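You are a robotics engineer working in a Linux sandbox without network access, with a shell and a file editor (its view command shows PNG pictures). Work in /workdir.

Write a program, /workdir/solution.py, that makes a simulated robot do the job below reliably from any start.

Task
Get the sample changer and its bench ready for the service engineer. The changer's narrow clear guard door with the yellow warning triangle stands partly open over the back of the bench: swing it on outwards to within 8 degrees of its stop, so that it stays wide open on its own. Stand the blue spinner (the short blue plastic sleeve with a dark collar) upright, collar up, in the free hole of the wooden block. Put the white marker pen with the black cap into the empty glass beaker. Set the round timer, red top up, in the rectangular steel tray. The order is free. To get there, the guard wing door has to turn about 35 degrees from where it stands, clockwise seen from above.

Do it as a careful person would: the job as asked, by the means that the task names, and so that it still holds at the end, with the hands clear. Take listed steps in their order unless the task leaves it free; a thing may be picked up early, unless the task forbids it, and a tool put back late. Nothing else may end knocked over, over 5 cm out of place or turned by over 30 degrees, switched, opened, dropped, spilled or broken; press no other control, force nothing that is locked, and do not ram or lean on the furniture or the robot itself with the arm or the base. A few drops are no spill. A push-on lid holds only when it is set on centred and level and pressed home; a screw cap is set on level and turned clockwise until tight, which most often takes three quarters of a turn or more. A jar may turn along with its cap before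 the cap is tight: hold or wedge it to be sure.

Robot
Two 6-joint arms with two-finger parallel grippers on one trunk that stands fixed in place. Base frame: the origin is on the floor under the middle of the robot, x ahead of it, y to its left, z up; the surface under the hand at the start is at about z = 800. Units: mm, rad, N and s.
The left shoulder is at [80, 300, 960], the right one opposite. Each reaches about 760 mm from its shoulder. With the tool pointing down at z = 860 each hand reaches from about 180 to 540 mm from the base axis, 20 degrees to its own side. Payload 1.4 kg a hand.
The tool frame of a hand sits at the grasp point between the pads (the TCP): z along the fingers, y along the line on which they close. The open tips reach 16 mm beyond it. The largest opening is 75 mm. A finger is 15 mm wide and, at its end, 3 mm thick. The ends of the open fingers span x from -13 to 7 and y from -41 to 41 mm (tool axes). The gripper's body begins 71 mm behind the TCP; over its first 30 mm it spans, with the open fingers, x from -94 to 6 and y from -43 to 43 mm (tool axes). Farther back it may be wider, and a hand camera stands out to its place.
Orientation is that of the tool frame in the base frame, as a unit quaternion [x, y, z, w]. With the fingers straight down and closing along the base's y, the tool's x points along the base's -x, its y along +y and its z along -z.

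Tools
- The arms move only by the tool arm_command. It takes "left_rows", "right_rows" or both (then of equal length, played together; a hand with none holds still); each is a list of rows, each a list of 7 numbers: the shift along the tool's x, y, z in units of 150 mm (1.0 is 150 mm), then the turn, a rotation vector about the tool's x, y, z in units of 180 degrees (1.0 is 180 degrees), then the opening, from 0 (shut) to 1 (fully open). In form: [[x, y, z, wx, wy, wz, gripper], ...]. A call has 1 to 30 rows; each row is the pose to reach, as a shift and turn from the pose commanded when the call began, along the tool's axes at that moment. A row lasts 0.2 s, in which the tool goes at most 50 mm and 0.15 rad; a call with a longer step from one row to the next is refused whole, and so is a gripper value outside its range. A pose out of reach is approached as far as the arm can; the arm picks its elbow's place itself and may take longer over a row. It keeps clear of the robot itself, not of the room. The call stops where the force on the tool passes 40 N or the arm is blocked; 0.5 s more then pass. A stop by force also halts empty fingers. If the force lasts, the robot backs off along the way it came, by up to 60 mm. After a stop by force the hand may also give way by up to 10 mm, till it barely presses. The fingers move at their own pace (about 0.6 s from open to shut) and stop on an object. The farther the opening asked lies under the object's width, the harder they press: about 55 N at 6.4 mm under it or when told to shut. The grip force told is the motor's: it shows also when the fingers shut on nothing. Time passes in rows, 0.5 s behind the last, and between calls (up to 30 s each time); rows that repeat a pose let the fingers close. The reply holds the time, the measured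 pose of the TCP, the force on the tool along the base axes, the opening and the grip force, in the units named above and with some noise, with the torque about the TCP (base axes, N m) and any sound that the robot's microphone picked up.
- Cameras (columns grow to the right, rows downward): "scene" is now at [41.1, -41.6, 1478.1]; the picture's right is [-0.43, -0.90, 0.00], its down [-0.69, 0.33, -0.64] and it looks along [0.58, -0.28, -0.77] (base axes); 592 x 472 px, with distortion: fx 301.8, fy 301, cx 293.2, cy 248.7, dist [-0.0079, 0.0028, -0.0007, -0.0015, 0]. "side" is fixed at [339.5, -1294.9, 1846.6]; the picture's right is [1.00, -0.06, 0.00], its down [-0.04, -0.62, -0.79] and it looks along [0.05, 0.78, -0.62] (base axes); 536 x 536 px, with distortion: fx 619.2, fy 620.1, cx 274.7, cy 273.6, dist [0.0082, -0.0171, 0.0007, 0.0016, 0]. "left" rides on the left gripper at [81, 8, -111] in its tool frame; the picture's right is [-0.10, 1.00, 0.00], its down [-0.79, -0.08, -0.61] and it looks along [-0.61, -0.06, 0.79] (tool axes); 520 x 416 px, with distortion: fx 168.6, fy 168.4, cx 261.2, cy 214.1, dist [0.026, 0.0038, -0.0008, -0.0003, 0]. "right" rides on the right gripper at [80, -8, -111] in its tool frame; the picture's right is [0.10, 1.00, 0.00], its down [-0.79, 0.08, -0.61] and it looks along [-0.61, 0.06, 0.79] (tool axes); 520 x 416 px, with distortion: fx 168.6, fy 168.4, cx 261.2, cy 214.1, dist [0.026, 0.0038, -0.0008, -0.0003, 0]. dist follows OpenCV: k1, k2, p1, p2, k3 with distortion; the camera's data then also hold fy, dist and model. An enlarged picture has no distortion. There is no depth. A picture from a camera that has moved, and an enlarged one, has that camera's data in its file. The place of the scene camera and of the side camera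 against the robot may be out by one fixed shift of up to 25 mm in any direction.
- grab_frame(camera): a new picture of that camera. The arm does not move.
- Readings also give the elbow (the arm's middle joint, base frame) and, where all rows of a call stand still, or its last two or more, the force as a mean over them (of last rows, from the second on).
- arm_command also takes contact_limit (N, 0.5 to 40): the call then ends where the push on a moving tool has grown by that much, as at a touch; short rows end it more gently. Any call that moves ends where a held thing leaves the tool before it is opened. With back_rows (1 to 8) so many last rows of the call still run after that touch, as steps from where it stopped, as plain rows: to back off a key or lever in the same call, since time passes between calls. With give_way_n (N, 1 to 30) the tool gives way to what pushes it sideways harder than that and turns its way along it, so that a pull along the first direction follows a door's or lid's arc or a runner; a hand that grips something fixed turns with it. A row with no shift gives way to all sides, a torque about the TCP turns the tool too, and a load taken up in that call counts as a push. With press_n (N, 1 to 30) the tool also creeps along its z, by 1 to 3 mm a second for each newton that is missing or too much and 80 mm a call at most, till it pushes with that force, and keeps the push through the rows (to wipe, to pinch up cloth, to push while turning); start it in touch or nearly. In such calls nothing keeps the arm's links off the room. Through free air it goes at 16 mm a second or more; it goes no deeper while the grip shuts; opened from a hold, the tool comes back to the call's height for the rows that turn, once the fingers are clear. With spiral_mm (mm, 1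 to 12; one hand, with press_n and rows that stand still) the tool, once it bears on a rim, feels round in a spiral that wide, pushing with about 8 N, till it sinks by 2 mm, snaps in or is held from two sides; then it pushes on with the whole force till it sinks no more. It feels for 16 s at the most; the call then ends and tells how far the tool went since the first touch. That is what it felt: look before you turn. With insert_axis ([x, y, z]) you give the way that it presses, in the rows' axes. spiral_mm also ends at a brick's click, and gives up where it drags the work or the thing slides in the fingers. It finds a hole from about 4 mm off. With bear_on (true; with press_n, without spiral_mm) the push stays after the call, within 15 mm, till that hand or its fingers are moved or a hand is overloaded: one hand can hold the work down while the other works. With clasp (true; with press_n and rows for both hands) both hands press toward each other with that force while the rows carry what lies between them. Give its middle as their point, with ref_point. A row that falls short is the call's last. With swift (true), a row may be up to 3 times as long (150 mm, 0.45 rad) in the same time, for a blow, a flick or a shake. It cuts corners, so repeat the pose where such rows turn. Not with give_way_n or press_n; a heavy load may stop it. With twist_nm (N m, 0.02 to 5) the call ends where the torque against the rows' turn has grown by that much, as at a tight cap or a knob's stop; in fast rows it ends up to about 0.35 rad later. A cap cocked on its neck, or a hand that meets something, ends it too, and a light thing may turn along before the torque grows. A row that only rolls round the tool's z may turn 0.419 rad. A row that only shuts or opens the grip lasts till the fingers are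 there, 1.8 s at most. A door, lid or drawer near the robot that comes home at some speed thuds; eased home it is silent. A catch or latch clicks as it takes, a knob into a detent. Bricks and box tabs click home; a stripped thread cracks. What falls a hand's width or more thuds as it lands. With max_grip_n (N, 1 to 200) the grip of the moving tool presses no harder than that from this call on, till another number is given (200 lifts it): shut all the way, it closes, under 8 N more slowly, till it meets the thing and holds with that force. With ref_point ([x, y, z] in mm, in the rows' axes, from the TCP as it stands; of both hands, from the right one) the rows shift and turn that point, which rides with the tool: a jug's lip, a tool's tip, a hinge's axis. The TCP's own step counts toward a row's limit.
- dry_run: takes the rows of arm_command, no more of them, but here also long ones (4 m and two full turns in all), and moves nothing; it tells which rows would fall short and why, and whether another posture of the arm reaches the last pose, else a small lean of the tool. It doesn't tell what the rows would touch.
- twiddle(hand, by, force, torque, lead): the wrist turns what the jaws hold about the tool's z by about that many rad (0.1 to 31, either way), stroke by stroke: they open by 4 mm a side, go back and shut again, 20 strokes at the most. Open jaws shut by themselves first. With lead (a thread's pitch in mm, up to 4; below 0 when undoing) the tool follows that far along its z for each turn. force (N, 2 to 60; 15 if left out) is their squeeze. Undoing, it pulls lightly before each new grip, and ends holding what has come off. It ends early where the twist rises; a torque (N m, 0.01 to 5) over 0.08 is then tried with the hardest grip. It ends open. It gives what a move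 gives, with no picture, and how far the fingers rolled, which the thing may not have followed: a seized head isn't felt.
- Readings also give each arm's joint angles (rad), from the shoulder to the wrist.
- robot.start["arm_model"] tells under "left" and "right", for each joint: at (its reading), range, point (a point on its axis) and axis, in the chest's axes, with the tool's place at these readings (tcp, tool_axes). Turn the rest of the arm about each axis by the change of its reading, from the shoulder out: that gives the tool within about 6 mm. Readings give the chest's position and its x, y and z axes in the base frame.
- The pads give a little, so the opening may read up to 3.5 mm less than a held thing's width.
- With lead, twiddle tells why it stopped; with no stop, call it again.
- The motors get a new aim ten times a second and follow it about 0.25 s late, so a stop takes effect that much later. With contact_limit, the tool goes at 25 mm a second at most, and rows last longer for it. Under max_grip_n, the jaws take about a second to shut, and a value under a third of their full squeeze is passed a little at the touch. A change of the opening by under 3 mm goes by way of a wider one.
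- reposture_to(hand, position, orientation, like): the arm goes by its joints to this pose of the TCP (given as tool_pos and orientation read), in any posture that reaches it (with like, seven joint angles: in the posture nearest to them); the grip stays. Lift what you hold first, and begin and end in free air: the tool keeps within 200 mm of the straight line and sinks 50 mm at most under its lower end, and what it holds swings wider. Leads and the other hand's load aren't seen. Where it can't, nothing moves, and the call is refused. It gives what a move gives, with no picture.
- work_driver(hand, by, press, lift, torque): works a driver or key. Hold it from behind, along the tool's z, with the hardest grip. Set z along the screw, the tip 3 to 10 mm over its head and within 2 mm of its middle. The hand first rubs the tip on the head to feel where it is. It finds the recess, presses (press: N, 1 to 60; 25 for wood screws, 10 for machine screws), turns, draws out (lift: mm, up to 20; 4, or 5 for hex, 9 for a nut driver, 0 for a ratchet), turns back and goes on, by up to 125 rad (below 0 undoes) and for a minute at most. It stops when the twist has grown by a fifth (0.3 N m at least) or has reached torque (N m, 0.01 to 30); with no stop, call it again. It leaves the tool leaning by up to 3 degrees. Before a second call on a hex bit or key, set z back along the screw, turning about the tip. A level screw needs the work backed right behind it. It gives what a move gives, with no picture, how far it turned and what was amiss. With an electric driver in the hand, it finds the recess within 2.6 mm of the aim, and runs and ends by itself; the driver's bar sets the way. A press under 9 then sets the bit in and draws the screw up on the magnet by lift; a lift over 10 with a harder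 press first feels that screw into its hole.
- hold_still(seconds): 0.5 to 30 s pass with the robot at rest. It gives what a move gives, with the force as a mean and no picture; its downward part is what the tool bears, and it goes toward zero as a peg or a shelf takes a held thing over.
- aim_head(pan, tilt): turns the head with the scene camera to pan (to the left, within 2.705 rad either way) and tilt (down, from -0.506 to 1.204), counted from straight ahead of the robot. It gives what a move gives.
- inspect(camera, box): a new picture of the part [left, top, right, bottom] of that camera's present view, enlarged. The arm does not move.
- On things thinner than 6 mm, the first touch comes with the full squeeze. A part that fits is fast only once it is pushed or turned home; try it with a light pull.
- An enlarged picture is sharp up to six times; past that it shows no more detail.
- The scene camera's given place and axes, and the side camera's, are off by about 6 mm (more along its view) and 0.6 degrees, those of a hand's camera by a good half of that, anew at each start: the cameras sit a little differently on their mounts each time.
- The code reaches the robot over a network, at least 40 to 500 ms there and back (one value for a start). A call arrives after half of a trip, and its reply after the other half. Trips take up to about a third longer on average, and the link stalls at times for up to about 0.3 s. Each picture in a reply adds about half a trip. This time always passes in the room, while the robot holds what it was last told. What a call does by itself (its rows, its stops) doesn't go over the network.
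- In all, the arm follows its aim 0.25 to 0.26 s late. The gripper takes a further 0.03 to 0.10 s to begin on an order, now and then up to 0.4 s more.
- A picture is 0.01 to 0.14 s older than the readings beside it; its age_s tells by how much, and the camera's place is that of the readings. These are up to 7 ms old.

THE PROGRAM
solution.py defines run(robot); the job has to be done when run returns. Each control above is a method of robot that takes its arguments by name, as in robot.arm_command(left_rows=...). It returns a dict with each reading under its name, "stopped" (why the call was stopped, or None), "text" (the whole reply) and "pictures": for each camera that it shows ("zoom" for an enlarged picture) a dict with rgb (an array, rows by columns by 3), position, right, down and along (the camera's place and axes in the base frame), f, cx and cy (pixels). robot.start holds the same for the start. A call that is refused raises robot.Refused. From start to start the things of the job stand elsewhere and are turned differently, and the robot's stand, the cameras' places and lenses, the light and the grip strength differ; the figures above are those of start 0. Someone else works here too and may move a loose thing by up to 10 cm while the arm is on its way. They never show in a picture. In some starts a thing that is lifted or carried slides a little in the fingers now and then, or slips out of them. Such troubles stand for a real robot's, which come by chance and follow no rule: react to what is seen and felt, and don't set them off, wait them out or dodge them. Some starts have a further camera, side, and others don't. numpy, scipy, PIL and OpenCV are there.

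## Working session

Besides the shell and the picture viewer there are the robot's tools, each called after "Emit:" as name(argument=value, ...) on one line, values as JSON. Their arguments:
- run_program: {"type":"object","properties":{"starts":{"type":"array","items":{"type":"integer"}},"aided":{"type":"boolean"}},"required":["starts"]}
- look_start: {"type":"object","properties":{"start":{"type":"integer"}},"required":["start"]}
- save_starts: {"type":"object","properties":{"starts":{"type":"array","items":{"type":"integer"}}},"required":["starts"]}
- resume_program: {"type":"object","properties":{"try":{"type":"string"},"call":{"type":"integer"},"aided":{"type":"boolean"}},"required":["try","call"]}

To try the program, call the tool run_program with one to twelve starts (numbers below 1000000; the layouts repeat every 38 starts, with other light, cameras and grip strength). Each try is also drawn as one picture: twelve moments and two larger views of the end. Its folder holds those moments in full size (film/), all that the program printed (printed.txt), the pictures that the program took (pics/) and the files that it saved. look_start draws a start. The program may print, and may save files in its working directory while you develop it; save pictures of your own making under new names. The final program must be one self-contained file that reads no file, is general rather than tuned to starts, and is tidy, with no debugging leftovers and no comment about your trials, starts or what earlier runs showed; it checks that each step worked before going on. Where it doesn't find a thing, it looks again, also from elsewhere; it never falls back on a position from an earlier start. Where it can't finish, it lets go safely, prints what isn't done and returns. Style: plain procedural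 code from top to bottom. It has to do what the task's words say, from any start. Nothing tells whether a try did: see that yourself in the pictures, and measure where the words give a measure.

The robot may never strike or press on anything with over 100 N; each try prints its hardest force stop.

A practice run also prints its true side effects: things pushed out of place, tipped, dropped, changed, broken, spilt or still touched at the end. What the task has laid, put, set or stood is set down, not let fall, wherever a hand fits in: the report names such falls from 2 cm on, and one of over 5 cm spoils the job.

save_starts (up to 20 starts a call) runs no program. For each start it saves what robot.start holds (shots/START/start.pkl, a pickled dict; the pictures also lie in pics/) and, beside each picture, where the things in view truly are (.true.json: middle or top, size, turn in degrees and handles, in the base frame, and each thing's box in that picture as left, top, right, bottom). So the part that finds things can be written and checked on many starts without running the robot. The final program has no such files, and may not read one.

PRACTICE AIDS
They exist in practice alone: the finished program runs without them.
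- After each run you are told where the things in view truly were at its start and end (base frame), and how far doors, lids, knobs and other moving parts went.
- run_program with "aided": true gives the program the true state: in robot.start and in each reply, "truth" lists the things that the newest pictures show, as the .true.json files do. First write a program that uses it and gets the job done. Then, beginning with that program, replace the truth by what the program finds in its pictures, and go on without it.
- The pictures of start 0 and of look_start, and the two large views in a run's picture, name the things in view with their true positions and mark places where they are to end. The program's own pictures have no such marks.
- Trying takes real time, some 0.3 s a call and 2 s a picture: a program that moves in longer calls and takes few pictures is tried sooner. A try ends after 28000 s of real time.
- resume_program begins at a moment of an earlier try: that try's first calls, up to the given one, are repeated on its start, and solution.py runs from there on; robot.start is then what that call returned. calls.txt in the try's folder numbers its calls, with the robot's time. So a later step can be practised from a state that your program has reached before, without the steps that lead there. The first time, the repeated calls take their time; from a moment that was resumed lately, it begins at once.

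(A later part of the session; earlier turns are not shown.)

```bash
cd /workdir; cat src/d_plan.py
```

```text
# ---------------------------------------------------------------- choosing grasps and ways

# Upright obstacles in each thing's level frame: middle x, y, half length, half width, rounding, height.
# The row stands for the racks and the gauge that flank the block.
OUTLINES = {
    "timer": [(0, 0, 0, 0, 32, 58)],
    "spinner": [(37, 0, 27, 0, 13, 26)],
    "pen": [(67, 0, 59, 0, 10, 20)],
    "beaker": [(0, 0, 0, 0, 39, 96)],
    "filled beaker": [(0, 0, 0, 0, 55, 140)],
    "tray": [(0, 62, 97, 0, 4, 26), (0, -62, 97, 0, 4, 26), (97, 0, 0, 62, 4, 26), (-97, 0, 0, 62, 4, 26)],
    "block": [(0, 0, 116, 26, 0, 57), (-22, 0, 68, 0, 13, 81)],
    "filled block": [(90, 0, 0, 0, 13, 81)],
    "row": [(-280, -15, 122, 26, 0, 71), (-280, -15, 100, 0, 8, 190), (210, 10, 0, 0, 37, 30),
            (210, 10, 0, 0, 20, 133), (405, 40, 93, 49, 0, 68), (0, 210, 300, 70, 0, 45)],
}
OWN_BODY = [(0, 0, 1, 0, 155, 380, 10, 875), (60, 300, 1, 0, 0, 0, 55, 1000), (60, -300, 1, 0, 0, 0, 55, 1000)]
# Spheres that cover each carried thing: height along its axis, radius.
BULK = {"timer": [(28, 36)], "spinner": [(8, 9), (30, 10), (60, 13)], "pen": [(s, 10) for s in range(8, 135, 20)]}
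# Where the tool grips: how far along the thing's axis, and how far above that point.
GRIP_AT = {"timer": (53.0, -31.0), "spinner": (68.0, 8.0), "pen": (118.0, 11.5)}
GRIP_OPENING = {"timer": OPEN, "spinner": 44.0, "pen": 38.0}
LOOSE_OPENING = {"timer": OPEN, "spinner": 38.0, "pen": 36.0}
# A rod can be stood up only when the camera looks down it to its lower end and the fingers lean that way.
ROD_TILT, PEN_LEAN = 0.52, 0.24
FINAL_GRASPS = {"timer": [(turn, tilt) for turn in circle(24) for tilt in (0.0, -0.3)],
                "spinner": [(0.0, ROD_TILT)], "pen": [(0.0, ROD_TILT)]}
SHIFT_GRASPS = [(turn, tilt) for turn in (0.0, np.pi) for tilt in (0.0, -0.3, 0.3)]
WAY_IN = {"timer": 60.0, "spinner": 90.0, "pen": 120.0}


def hand_spheres(opening):
    """Spheres (x, y, z, radius) in the tool frame that cover the fingers, the body and the camera."""
    fingers = [(x, side * (opening / 2 + thick), z, 0) for side in (-1, 1)
               for z, back, thick in ((16, -8, 3), (0, -25, 6), (-20, -45, 10), (-35, -57, 18), (-50, -70, 27),
                                      (-68, -94, 27)) for x in np.linspace(back, 7, 5)]
    body = [(x, y, z, 0) for x in np.linspace(-94, 6, 5) for y in (-43, -15, 15, 43) for z in (-71, -101)]
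    wrist = [(-44, 0, z, 33) for z in (-120, -150, -180, -210)]
    camera = [(x, 0, -135, 10) for x in (0, 20, 40, 60)] + [(88, 0, -128, 32)]
    return np.array(fingers + body + wrist + camera, float)


def thing_spheres(name, thing):
    return np.array([[*point(thing, [0, 0, s]), radius] for s, radius in BULK[name]])


def placed(spheres, p, R):
    return np.c_[p + spheres[:, :3] @ R.T, spheres[:, 3]]


def obstacles(*but):
    """Rows of middle x, y, cosine and sine of the turn, half length, half width, rounding and top."""
    found = list(OWN_BODY)
    for name, thing in things.items():
        if name in OUTLINES and name not in but:
            R = rot("Z", azimuth(thing["R"][:, 2 if name in ("spinner", "pen") else 0]))
            found += [[*(thing["p"] + R @ [x, y, 0])[:2], *R[:2, 0], a, b, r, BENCH + height]
                      for x, y, a, b, r, height in OUTLINES[name]]
    return np.array(found)


def clearance(spheres, around):
    x, y, cos, sin, a, b, rounding, top = around.T
    dx, dy = spheres[:, :1] - x, spheres[:, 1:2] - y
    beside = np.hypot(np.maximum(np.abs(dx * cos + dy * sin) - a, 0), np.maximum(np.abs(dy * cos - dx * sin) - b, 0))
    beside, above = beside - rounding, spheres[:, 2:3] - top
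    gaps = np.hypot(np.maximum(beside, 0), np.maximum(above, 0)) + np.minimum(np.maximum(beside, above), 0)
    return float((gaps - spheres[:, 3:]).min())


def hover(hand, p, R):
    """The pose to look at a grasp from: above it, and leaning less where the wrist needs that."""
    return max(((p + 90 * UP, R @ rot("Y", -back)) for back in (0.0, 0.3)), key=lambda at: min(joints(hand, *at)[1], 0.2))


def ease(hand, p, R, spheres, around, way_in):
    """How freely a hand comes down to a pose: 1 is roomy, below 0 it meets a thing or a joint's stop."""
    reach = (min(joints(hand, p + h * UP, R)[1] for h in (0, way_in)) - 0.06) / 0.2
    if reach < 0:
        return reach - 1
    room = (clearance(placed(spheres, p, R), around) - 3) / 22
    return min(reach, room, 1) * (1 + 0.04 * (min(reach, 3) + np.clip(room, 0, 2)))


def grasp_pose(name, thing, turn, tilt):
    along, above = GRIP_AT[name]
    toward = turn if name == "timer" else azimuth(-thing["R"][:, 2]) + turn
    return point(thing, [0, 0, along]) + above * UP, tool(toward, tilt)


def stand(held, foot, axis, R):
    """The tool pose, turned as little as may be from R, that stands a held thing at foot along axis."""
    R = turn_between(R @ held["R"][:, 2], axis) @ R
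    return foot - R @ held["p"], R


def final_pose(name, held, toward):
    """The tool pose with the held thing in its place and the camera's side toward an azimuth."""
    if name == "timer":
        return stand(held, things["tray"]["p"] + 2 * UP, UP, tool(toward))
    R = tool(toward, ROD_TILT - np.pi / 2)
    if name == "spinner":
        return stand(held, point(things["block"], HOLE_AT) - HOLE_DEPTH * UP, UP, R)
    return stand(held, things["beaker"]["p"] + 6 * UP + 12 * heading(toward), rot("ZY", toward, -PEN_LEAN)[:, 2], R)


def placings(name, hand, held):
    """The ways to bring a held thing to its place, best first, as (ease, azimuth of the camera's side)."""
    spheres, around = hand_spheres(LOOSE_OPENING[name]), obstacles(name)
    spheres = spheres[spheres[:, 2] < (20 if name == "timer" else -10)]
    return sorted(((ease(hand, *final_pose(name, held, toward), spheres, around, WAY_IN[name]), toward)
                   for toward in circle(48)), reverse=True)


def plans(name):
    """Ways to go on with a thing, best first, as (ease, hand, turn, tilt, spot).

    With no spot, the grasp serves to put the thing in its place. Else the thing is
    to be laid down at the spot first, where a grasp that serves is easier.
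    """
    thing, spheres, around = things[name], hand_spheres(GRIP_OPENING[name]), obstacles(name)
    placing = {(hand, tilt): placings(name, hand, relative(thing, *grasp_pose(name, thing, 0.0, tilt)))[0][0]
               for hand in SIDE for tilt in {tilt for _, tilt in FINAL_GRASPS[name]}}

    def grasp_ease(where, hand, turn, tilt):
        p, R = grasp_pose(name, where, turn, tilt)
        score = ease(hand, p, R, spheres, around, 40.0)
        return score if score < 0 or joints(hand, *hover(hand, p, R))[1] > 0.08 else -1

    def direct(where, grasps):
        return [(min(grasp_ease(where, hand, turn, tilt), placing[hand, tilt]) - 0.3 * max(-tilt, 0), hand, turn, tilt, None)
                for hand in SIDE for turn, tilt in grasps if placing[hand, tilt] > 0]

    found = direct(thing, FINAL_GRASPS[name])
    if max([plan[0] for plan in found], default=-1) < 0.45:
        holds = FINAL_GRASPS[name][::3] if name == "timer" else SHIFT_GRASPS
        holds = [(grasp_ease(thing, hand, *hold), hand, *hold) for hand in SIDE for hold in holds]
        holds = sorted((hold for hold in holds if hold[0] > 0), reverse=True)[:4]
        for cost, spot in spots(name, thing):
            room = (clearance(thing_spheres(name, spot), around) - 10) / 22
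            if room > 0:
                then = max([plan[0] for plan in direct(spot, FINAL_GRASPS[name][::5])], default=-1)
                found += [(0.6 * min(first, room, then, grasp_ease(spot, *hold)) - cost, *hold, spot)
                          for first, *hold in holds if then > 0]
    return sorted((plan for plan in found if plan[0] > 0), key=lambda plan: -plan[0])


def spots(name, thing):
    """Poses on the bench that a thing might be laid down in, each with a small cost for the way there."""
    grip = point(thing, [0, 0, GRIP_AT[name][0]])
    for x in things["row"]["p"][0] - np.array([130, 170, 210, 250]):
        for y in grip[1] + np.array([0, -50, 50, -110, 110, -180, 180]):
            for angle in [0.0] if name == "timer" else wrap(circle(18)):
                R = rot("Z", angle)
                spot = dict(thing, p=[x, y, grip[2]] + R @ (thing["p"] - grip), R=R @ thing["R"])
                if spot["p"][0] > things["row"]["p"][0] - 300:
                    yield 0.0005 * np.hypot(x - grip[0], y - grip[1]) + 0.03 * abs(angle), spot


def ways(hand, start, goal, spheres, around):
    """Ways between two poses, the lowest clear one first: straight up, across by the joints, straight down."""
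    ends = []
    for p, R in (start, goal):
        raised = [(h, (p + h * UP, R), *joints(hand, p + h * UP, R)) for h in (0, 25, 50, 80, 120, 170)]
        ends.append([(h, at, q) for h, at, q, margin in raised if margin > 0.04 or h == 0])
    found = []
    for h0, a, q0 in ends[0]:
        for h1, b, q1 in ends[1]:
            swept = np.vstack([placed(spheres, *chain(hand, q)) for q in np.linspace(q0, q1, 20)])
            room = min(clearance(swept, around), (swept[:, 2] - swept[:, 3]).min() - BENCH + 3)
            if room > 0:
                found.append((min(room, 28) - 0.02 * (h0 + h1), (h0, a, q0), (h1, b, q1)))
    for room, (h0, a, q0), (h1, b, q1) in sorted(found, key=lambda way: -way[0])[:8]:
        log("way room %.0f lift %.0f %.0f" % (room, h0, h1))  #D
        yield [line(start, a) if h0 else [], swing(hand, q0, q1), line(b, goal) if h1 else []]


def travel(hand, p, R):
    name, held = state["held"] if holding(hand) else (None, None)
    spheres = hand_spheres(state["now"][hand + "_opening"])
    if name:
        spheres = np.vstack([spheres, thing_spheres(name, held)])
    for up, across, down in ways(hand, pose(hand), (p, R), spheres, obstacles(name)):
        if in_reach(hand, up + across + down):
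            if up:
                settle(hand, *up[-1], 6.0, 25.0)
            follow(hand, across)
            follow(hand, down)
            return
    raise Trouble("no clear way")


def parked(hand):
    """The posture with the arm drawn in and turned aside, out of the head camera's sight of the bench."""
    return np.array([1.7 * SIDE[hand], *DRAWN_IN])
```

```bash
cd /workdir; cat src/e_steps.py
```

```text
# ---------------------------------------------------------------- looking

FINDERS = {"block": find_block, "timer": find_timer, "tray": find_tray, "spinner": find_spinner,
           "pen": find_pen, "beaker": find_beaker}
MIDDLE = {"block": 28, "timer": 40, "tray": 12, "spinner": 37, "pen": 67, "beaker": 70}
VIEW_RADIUS = {"block": 190, "timer": 120, "tray": 200, "spinner": 110, "pen": 135, "beaker": 135}
HEAD_AIM = (-0.15, 0.92)


def middle_of(name, thing):
    return point(thing, [0, 0, MIDDLE[name]])


def corrected(pic, camera):
    """A picture with what has been learnt about its camera's true place."""
    shift = state["shift"][camera] if camera == "scene" else pose(camera)[1] @ state["shift"][camera]
    log_pic(pic, camera, shift)  #D
    return dict(pic, position=np.array(pic["position"], float) + shift, camera=camera)


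def grab(camera):
    return corrected(state["robot"].grab_frame(camera=camera)["pictures"][camera], camera)


def zoom(camera, place, radius):
    """An enlarged picture of what lies within a radius of a place."""
    view = state["view"][camera]
    if camera != "scene":
        p, R = pose(camera)
        place = R.T @ (place - p)
    place = place - state["shift"][camera]
    size = np.array(view["rgb"].shape[1::-1], float)
    half = size * np.clip(radius * view["f"] / max((place - view["position"]) @ view["along"], 30) / size[0], 1 / 12, 0.49)
    centre = np.clip(project(view, place), half + 1, size - half - 1)
    box = [float(v) for v in (*(centre - half), *(centre + half))]
    return corrected(state["robot"].inspect(camera=camera, box=box)["pictures"]["zoom"], camera)


def calibrate_hand_camera(hand):
    """The open fingers in the picture show how the camera sits on its mount."""
    view = state["view"][hand] = reframed(state["now"]["pictures"][hand], *pose(hand))
    fingers = fit([view], FINGERS, {"p": np.zeros(3), "R": np.eye(3)}, 5, 0, reach=7)
    state["shift"][hand] = -fingers["p"] * (fingers["score"] > 0.3 and state["now"][hand + "_opening"] > OPEN - 2)
    log("mount", hand, fingers["p"], fingers["score"])  #D


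def aim_head(pan, tilt):
    state["now"] = state["robot"].aim_head(pan=pan, tilt=tilt)
    state["view"]["scene"] = state["robot"].grab_frame(camera="scene")["pictures"]["scene"]
    return corrected(state["view"]["scene"], "scene")


def recentre(shift):
    """Move the head camera's assumed place, and with it all that it has seen."""
    state["shift"]["scene"] = state["shift"]["scene"] + shift
    for name, thing in things.items():
        things[name] = dict(thing, p=thing["p"] + shift)


def look_near(name, place, half=70):
    thing = FINDERS[name](zoom("scene", place, VIEW_RADIUS[name] + half - 70), place, half + MIDDLE[name] + 60 * (name == "block"))
    if thing and name == "block":
        thing["drop"] = thing["p"][2] - BENCH
        thing["p"] = on_bench(thing["p"])
        if thing["R"][:, 0] @ things.get("row", thing)["R"][:, 0] < 0:
            thing["R"] = thing["R"] @ rot("Z", np.pi)
    return thing


def find_row():
    """The block marks the back of the work space, and standing on the bench it shows the camera's true height."""
    for pan, tilt in (HEAD_AIM, (0.15, 0.85), (-0.45, 0.85)):
        rough = find_block(aim_head(pan, tilt), [520, 0], [250, 500])
        block = rough and look_near("block", middle_of("block", rough))
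        if block:
            state["shift"]["scene"] = -block["drop"] * UP
            things["block"] = things["row"] = block
            log("row", block)  #D
            return True
    return False


def search(names):
    """Look over the whole work space in enlarged tiles, then closely at what seems to be each thing."""
    tiles = [on_bench(things["row"]["p"] + [-180, y, 0]) for y in (190, -130, -450)]
    tiles = [(zoom("scene", centre, 300), centre) for centre in tiles]
    for name in names:
        rough = [FINDERS[name](pic, centre, [300 if name == "block" else 190, 220]) for pic, centre in tiles]
        for guess in sorted(filter(None, rough), key=lambda thing: -thing["score"]):
            thing = look_near(name, middle_of(name, guess), 40)
            if thing:
                things[name] = thing
                break


def survey(*names):
    """Find things with the head camera: where they last were, else anywhere, else with the head turned aside."""
    for name in names:
        thing = name in things and look_near(name, middle_of(name, things.pop(name)))
        if thing:
            things[name] = thing
    for aside in (0.0, 0.35, -0.35):
        missing = [name for name in names if name not in things]
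        if missing:
            if aside:
                aim_head(HEAD_AIM[0] + aside, HEAD_AIM[1] + 0.1)
            search(missing)
            if aside:
                aim_head(*HEAD_AIM)
    log_things(names)  #D


def rod_in_hand(name, hand, pic):
    """Measure how a rod lies between the fingers. A turn about the pinch hardly shows, so it needs clear proof."""
    held, view = state["held"][1], reframed(pic, *pose(hand))
    pinch, rods = point(held, [0, 0, GRIP_AT[name][0]]), []
    for turn in (0, -0.15, 0.15, -0.3, 0.3):
        guess = dict(held, p=pinch + rot("Y", turn) @ (held["p"] - pinch), R=rot("Y", turn) @ held["R"])
        rod = fit([view], SHAPES[name], guess, (8, 1.5, 8), (0.03, 0.05 if name == "pen" else 0.005, 0.03))
        rods.append(dict(rod, score=rod["score"] - 0.1 * bool(turn)))
    rod = best_of(rods, 0.4)
    log("in hand", name, point(held, [0, 0, GRIP_AT[name][0]]), np.degrees(np.arcsin(held["R"][0, 2])), "->", rod and (point(rod, [0, 0, GRIP_AT[name][0]]), np.degrees(np.arcsin(rod["R"][:2, 2]))), [r["score"] for r in rods])  #D
    if rod:
        state["held"] = (name, rod)
    return state["held"][1]


# ---------------------------------------------------------------- moving things

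SHAPES = {"timer": TIMER, "spinner": SPINNER, "pen": PEN}
HOMES = {"timer": "tray", "spinner": "block", "pen": "beaker"}
WIDTHS = {"timer": (54, 67), "spinner": (12, 29), "pen": (11, 24)}


def draw_in(hand):
    """Leave the start pose: up first, as the fingers may stand in or beside something."""
    p, R = pose(hand)
    for out in (0, 25, 50, 75):
        via = p + out * heading(azimuth(p - shoulder(hand)))
        way = [line((p, R), (via, R))] * (out > 0) + [line((via, R), (via + 105 * UP, R))]
        if in_reach(hand, sum(way, [])):
            for part in way:
                follow(hand, part)
            break
    q = joints(hand, *pose(hand))[0]
    follow(hand, swing(hand, q, [q[0], *DRAWN_IN]))
    follow(hand, swing(hand, [q[0], *DRAWN_IN], parked(hand)))


def park(hand):
    if norm(joints(hand, *pose(hand))[0] - parked(hand)) > 0.3:
        travel(hand, *chain(hand, parked(hand)))


def lower(hand, direction, most, **options):
    """Feel the way along a direction until the tool bears on something. Tells how far it went."""
    start, R = pose(hand)
    state["now"] = state["robot"].arm_command(**rows(hand, [(start, R)] * int(most / 3.2 + 4)), press_n=3,
                                              insert_axis=[float(v) for v in R.T @ direction], **options)
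    log_move(hand, [(start + most * direction, R)], "press", True)  #D
    return float((pose(hand)[0] - start) @ direction)


def pick(name, hand, turn, tilt):
    """Come over a thing, line up on it by the hand camera, grip it and lift it."""
    set_grip(hand, OPEN)
    travel(hand, *hover(hand, *grasp_pose(name, things[name], turn, tilt)))
    place = middle_of(name, things[name])
    seen = FINDERS[name](zoom(hand, place, 130), place, 60 + MIDDLE[name])
    if not seen:
        raise Trouble("it is not where it was seen")
    grip_point = [0, 0, GRIP_AT[name][0]]
    shift = (point(seen, grip_point) - point(things[name], grip_point)) * [1, 1, 0]
    log("far", name, seen, "shift", shift)  #D
    if norm(shift) > 16 and not state["cameras agree"]:
        park(hand)
        survey(name)
        shift = (point(seen, grip_point) - point(things.get(name, seen), grip_point)) * [1, 1, 0]
        recentre(shift * (norm(shift) < 50))
        state["cameras agree"] = True
        return False
    if norm(shift) > 30:
        raise Trouble("it has been moved")
    recentre(shift)
    state["cameras agree"] = True
    state["grip"][hand] = GRIP_OPENING[name]
    for height in (70, 62) if name == "timer" else (40, 32):
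        p, R = grasp_pose(name, seen, turn, tilt)
        settle(hand, p + height * UP, R, 2.5)
        again = fit([zoom(hand, middle_of(name, seen), 60 if name != "pen" else 100)], SHAPES[name], seen, 8, (0.03, 0.03, 0.1))
        log("near", name, again, grasp_pose(name, again, turn, tilt)[0] - p)  #D
        if again["score"] < 0.4:
            raise Trouble("it is not where it was seen")
        seen = again
    p, R = grasp_pose(name, seen, turn, tilt)
    settle(hand, p, R, 2.5, 10.0)
    log_grasp(name, hand)  #D
    held = relative(seen, *pose(hand))
    pinch = point(held, grip_point)
    R = turn_between(held["R"][:, 2], unit(held["R"][:, 2] * [1, 0, 1]))
    state["held"] = (name, dict(held, p=pinch * [1, 0, 1] + R @ (held["p"] - pinch), R=R @ held["R"]))
    state["taken from"] = pose(hand)
    set_grip(hand, 0.0)
    if not WIDTHS[name][0] < state["now"][hand + "_opening"] < WIDTHS[name][1]:
        state["grip"][hand] = OPEN
        raise Trouble("the grip missed")
    nudge(hand, 35 * UP)
    things.pop(name)
    return True


def let_go(hand, name, away):
    """Open just enough and draw back by the given steps."""
    things[name] = absolute(state["held"][1], *pose(hand))
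    set_grip(hand, LOOSE_OPENING[name])
    for step in away:
        nudge(hand, step)


def lay_down(hand, name, p, R):
    travel(hand, p + 30 * UP, R)
    settle(hand, p + 16 * UP, R, 4)
    lower(hand, -UP, 30)
    let_go(hand, name, [50 * UP])


def go_over(name, hand, offset):
    """Carry the held thing to an offset from its place, by the best way of standing there. Gives its azimuth."""
    for score, toward in placings(name, hand, state["held"][1])[:6]:
        p, R = final_pose(name, state["held"][1], toward)
        log("placing", score, np.degrees(wrap(toward - np.pi)))  #D
        if score > 0 and in_reach(hand, line(pose(hand), (p + offset(toward), R))[-1:]):
            travel(hand, p + offset(toward), R)
            return toward
    raise Trouble("there is no room at its place")


def confirm(home, seen):
    """Whether the hand camera found a thing's place where it was expected. If it has been moved, note where to."""
    log("confirm", home, seen and (seen["p"] - things[home]["p"], seen["R"][:, 2] * 57.3, seen["score"]))  #D
    if not seen:
        raise Trouble(f"the {home} is not where it was seen")
    moved = norm((seen["p"] - things[home]["p"])[:2]) > 28
    if moved:
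        things[home] = {"p": on_bench(seen["p"]), "R": rot("Z", azimuth(seen["R"][:, 0]))}
    return not moved


def place_timer(hand):
    toward = go_over("timer", hand, lambda _: 55 * UP)
    tray = find_tray(grab(hand), things["tray"]["p"], 120)
    if not confirm("tray", tray):
        return False
    p, R = stand(state["held"][1], tray["p"] + 2 * UP, UP, pose(hand)[1])
    settle(hand, p + 42 * UP, R, 3)
    glide(hand, p + 22 * UP, R, 8.0, contact_limit=20)
    lower(hand, -UP, 40)
    if pose(hand)[0][2] > p[2] + 22:
        nudge(hand, 40 * UP)
        return False
    let_go(hand, "timer", [70 * UP])
    return True


def steer_down(hand, hole):
    """Bring the sleeve's tip down to the hole, both seen in one picture. Gives the tip's height, or None if it is off.

    The tool sinks at every step, since the joints lose motion when they reverse.
    """
    for height in (30, 21, 14, 9, 5, 2, None):
        tip = absolute(state["held"][1], *pose(hand))["p"]
        pic = zoom(hand, (hole["p"] + tip) / 2 + 25 * UP, 75)
        rod = absolute(rod_in_hand("spinner", hand, pic), *pose(hand))
        seen = fit([pic], [("dark", lathe((HOLE_RADIUS, 0)))], hole, 5, 0, reach=5)
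        if seen["score"] > 0.5:
            hole.update(seen)
        gap = relative(rod, hole["p"], hole["R"])["p"]
        log("hole", hole["p"], seen["score"], "gap", gap, relative(rod, hole["p"], hole["R"])["R"][:2, 2] * 57.3)  #D
        log_insert(hand)  #D
        if seen["score"] < 0.3:
            return None
        if gap[2] < 8 and norm(gap[:2]) < (0.9 if height else 2.0):
            return gap[2]
        if height:
            p, R = pose(hand)
            glide(hand, p + point(hole, [0, 0, min(height, gap[2])]) - rod["p"], R, 4.0)
    return None


def place_spinner(hand):
    go_over("spinner", hand, lambda _: (HOLE_DEPTH + 55) * UP)
    wide = grab(hand)
    guesses = [dict(things["block"], p=things["block"]["p"] + [x, y, 0]) for x, y in ((0, 0), (15, 0), (-15, 0), (0, 15), (0, -15))]
    block = best_of([fit([wide], BLOCK + HOLE, guess, 20, 0.07, reach=16) for guess in guesses], 0.55)
    block = block or find_block(wide, things["block"]["p"], 260)
    if not confirm("block", block):
        return False
    hole = {"p": point(block, HOLE_AT), "R": block["R"]}
    held, axis = rod_in_hand("spinner", hand, wide), hole["R"][:, 2]
    settle(hand, *stand(held, point(hole, [0, 0, 42]), axis, pose(hand)[1]), 1.5)
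    height = steer_down(hand, hole)
    depth = -15.0
    if height is not None:
        depth = lower(hand, -axis, HOLE_DEPTH + 25) - height
        log("depth", depth)  #D
        if depth < HOLE_DEPTH - 10:
            depth += lower(hand, -axis, HOLE_DEPTH + 25, spiral_mm=4)
            log("spiral depth", depth)  #D
    if depth < HOLE_DEPTH - 16:
        nudge(hand, (depth + 40) * axis, 8.0)
        return False
    let_go(hand, "spinner", [30 * unit(UP - pose(hand)[1][:, 2]), 30 * UP])
    return True


def place_pen(hand):
    """Line the pen's foot up over the rim, both seen by the hand camera, then stand it on the bottom."""
    toward = go_over("pen", hand, lambda toward: 120 * UP + 70 * heading(toward))
    place = things["beaker"]["p"] + BEAKER_HEIGHT * UP
    pic = zoom(hand, place + 30 * UP, 120)
    held = rod_in_hand("pen", hand, pic)
    beaker = find_beaker(pic, place, 45) or find_beaker(grab(hand), place, 130)
    if not confirm("beaker", beaker):
        return False
    axis = rot("ZY", toward, -PEN_LEAN)[:, 2]
    rim = point(beaker, [0, 0, BEAKER_HEIGHT]) - 9 * heading(toward)
    p, R = stand(held, rim, axis, pose(hand)[1])
    settle(hand, p + 22 * axis, R, 2.5)
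    glide(hand, p - 62 * axis, R, 8.0, contact_limit=20)
    lower(hand, -axis, 45)
    depth = (p - pose(hand)[0]) @ axis
    log("depth", depth)  #D
    if depth < BEAKER_HEIGHT - 28:
        glide(hand, p + 25 * axis, R, 10.0)
        return False
    let_go(hand, "pen", [40 * unit(UP - R[:, 2])])
    return True


PLACERS = {"timer": place_timer, "spinner": place_spinner, "pen": place_pen}


def deliver(name, hand):
    for _ in range(3):
        if PLACERS[name](hand):
            return
    raise Trouble("it did not go into its place")


def in_place(name):
    """Look with the head camera, the arms being out of the way, whether a thing is in its place."""
    home = HOMES[name]
    survey(home)
    if home not in things:
        return False
    if name == "timer":
        survey(name)
        return name in things and (np.abs(relative(things[name], things[home]["p"], things[home]["R"])["p"][:2]) < TRAY_HALF - 30).all()
    if name == "spinner":
        done = spinner_in_block(zoom("scene", point(things[home], HOLE_AT), 100), things[home])
    else:
        done = pen_in_beaker(zoom("scene", middle_of(home, things[home]), 135), things[home])
    if done:
        things["filled " + home] = things[home]
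        things.pop(name, None)
    else:
        things.pop("filled " + home, None)
        survey(name)
    return done


def recover(name, hand):
    """After trouble, lay down what is still held where it was taken from, and rise clear."""
    try:
        if holding(hand):
            lay_down(hand, name, *state["taken from"])
        else:
            state["grip"][hand] = max(state["now"][hand + "_opening"], GRIP_OPENING[name])
            nudge(hand, 45 * UP)
    except (Trouble, state["robot"].Refused) as trouble:
        print(f"{name}: {trouble}")


def handle(name, hand, turn, tilt, spot):
    """Take a thing to its place, or to the spot from where that is easier, and draw the arm in again."""
    try:
        if pick(name, hand, turn, tilt):
            if spot:
                lay_down(hand, name, *grasp_pose(name, spot, turn, tilt))
            else:
                deliver(name, hand)
    except (Trouble, state["robot"].Refused) as trouble:
        print(f"{name}: {trouble}")
        state["setbacks"].append((name, hand, turn, tilt))
        recover(name, hand)
    park(hand)


def put_things_away():
    """Go on with whatever is easiest until all is in place. Gives the names of the things that are not."""
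    for _ in range(16):
        left = [name for name in HOMES if not in_place(name)]
        if not left:
            return []
        options = [(score - 0.2 * state["setbacks"].count((name, *plan[:3])), name, *plan)
                   for name in left if name in things and HOMES[name] in things for score, *plan in plans(name)]
        if options:
            log("plan", max(options, key=lambda option: option[0]))  #D
            handle(*max(options, key=lambda option: option[0])[1:])
    return [name for name in HOMES if not in_place(name)]


# ---------------------------------------------------------------- the door

DOOR_TURN = np.radians(35)


def door_pose(door, turned, toward, clear=0.0, back=0.0):
    """The tool level and rolled, the flat side of its shut fingers behind the door's free edge."""
    corner = door["p"] + rot("Z", -turned) @ door["R"] @ DOOR_CORNER
    left = heading(toward + np.pi / 2)
    return corner + (22 - back) * heading(toward) - (7 + clear) * left, np.c_[left, UP, heading(toward)]


def push_door(door, rest):
    """Reach in behind the door and lead it round its hinge until it meets its stop."""
    hand = "right"

    def margin(toward):
        return min(joints(hand, *door_pose(door, turned, toward, clear))[1] for turned, clear in ((0, 35), (0, 0), (rest, 0)))

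    toward = max(np.radians(np.arange(24, 0, -3)), key=lambda toward: min(margin(toward), 0.15))
    log("door", np.degrees(toward), margin(toward))  #D
    set_grip(hand, 1.0)
    travel(hand, *door_pose(door, 0, toward, 35, 90))
    settle(hand, *door_pose(door, 0, toward, 35, 90), 4)
    glide(hand, *door_pose(door, 0, toward, 35), 10.0)
    glide(hand, *door_pose(door, 0, toward), 6.0)
    follow(hand, [door_pose(door, turned, toward) for turned in np.arange(0, rest - 0.15, 0.025)])
    follow(hand, [door_pose(door, turned, toward) for turned in np.arange(max(rest - 0.15, 0), rest + 0.14, 0.015)], contact_limit=12)
    R = pose(hand)[1]
    nudge(hand, -25 * R[:, 0], 8.0)
    nudge(hand, -100 * R[:, 2])
    park(hand)


def open_door():
    place = things["row"]["p"] + [220, -50, 150]
    door = find_door(zoom("scene", place, 280), place, 200)
    log("door", door)  #D
    if not door:
        return False
    first, turned = door, 0.0
    for _ in range(3):
        push_door(door, DOOR_TURN - turned)
        door = door_about(zoom("scene", point(door, DOOR_SIGN), 240), np.zeros(3), first["p"], 3.0)
        turned = wrap(azimuth(first["R"][:, 0]) - azimuth(door["R"][:, 0]))
        log("door", door, np.degrees(turned))  #D
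        if turned > DOOR_TURN - np.radians(4.5):
            return True
    return False


# ---------------------------------------------------------------- the job

def run(robot):
    things.clear()
    state.clear()
    state.update({"robot": robot, "now": robot.start, "grip": dict.fromkeys(SIDE, OPEN), "view": {},
                  "shift": {"scene": np.zeros(3)}, "cameras agree": False, "setbacks": []})
    log_start(robot)  #D
    for hand in SIDE:
        calibrate_hand_camera(hand)
    for hand in SIDE:
        draw_in(hand)
    if not find_row():
        print("Not done: the bench's things were not found.")
        return
    survey("timer", "tray", "spinner", "pen", "beaker")
    left = put_things_away()
    if not open_door():
        left.append("door")
    print("Not done: " + ", ".join(left) if left else "All done.")
```

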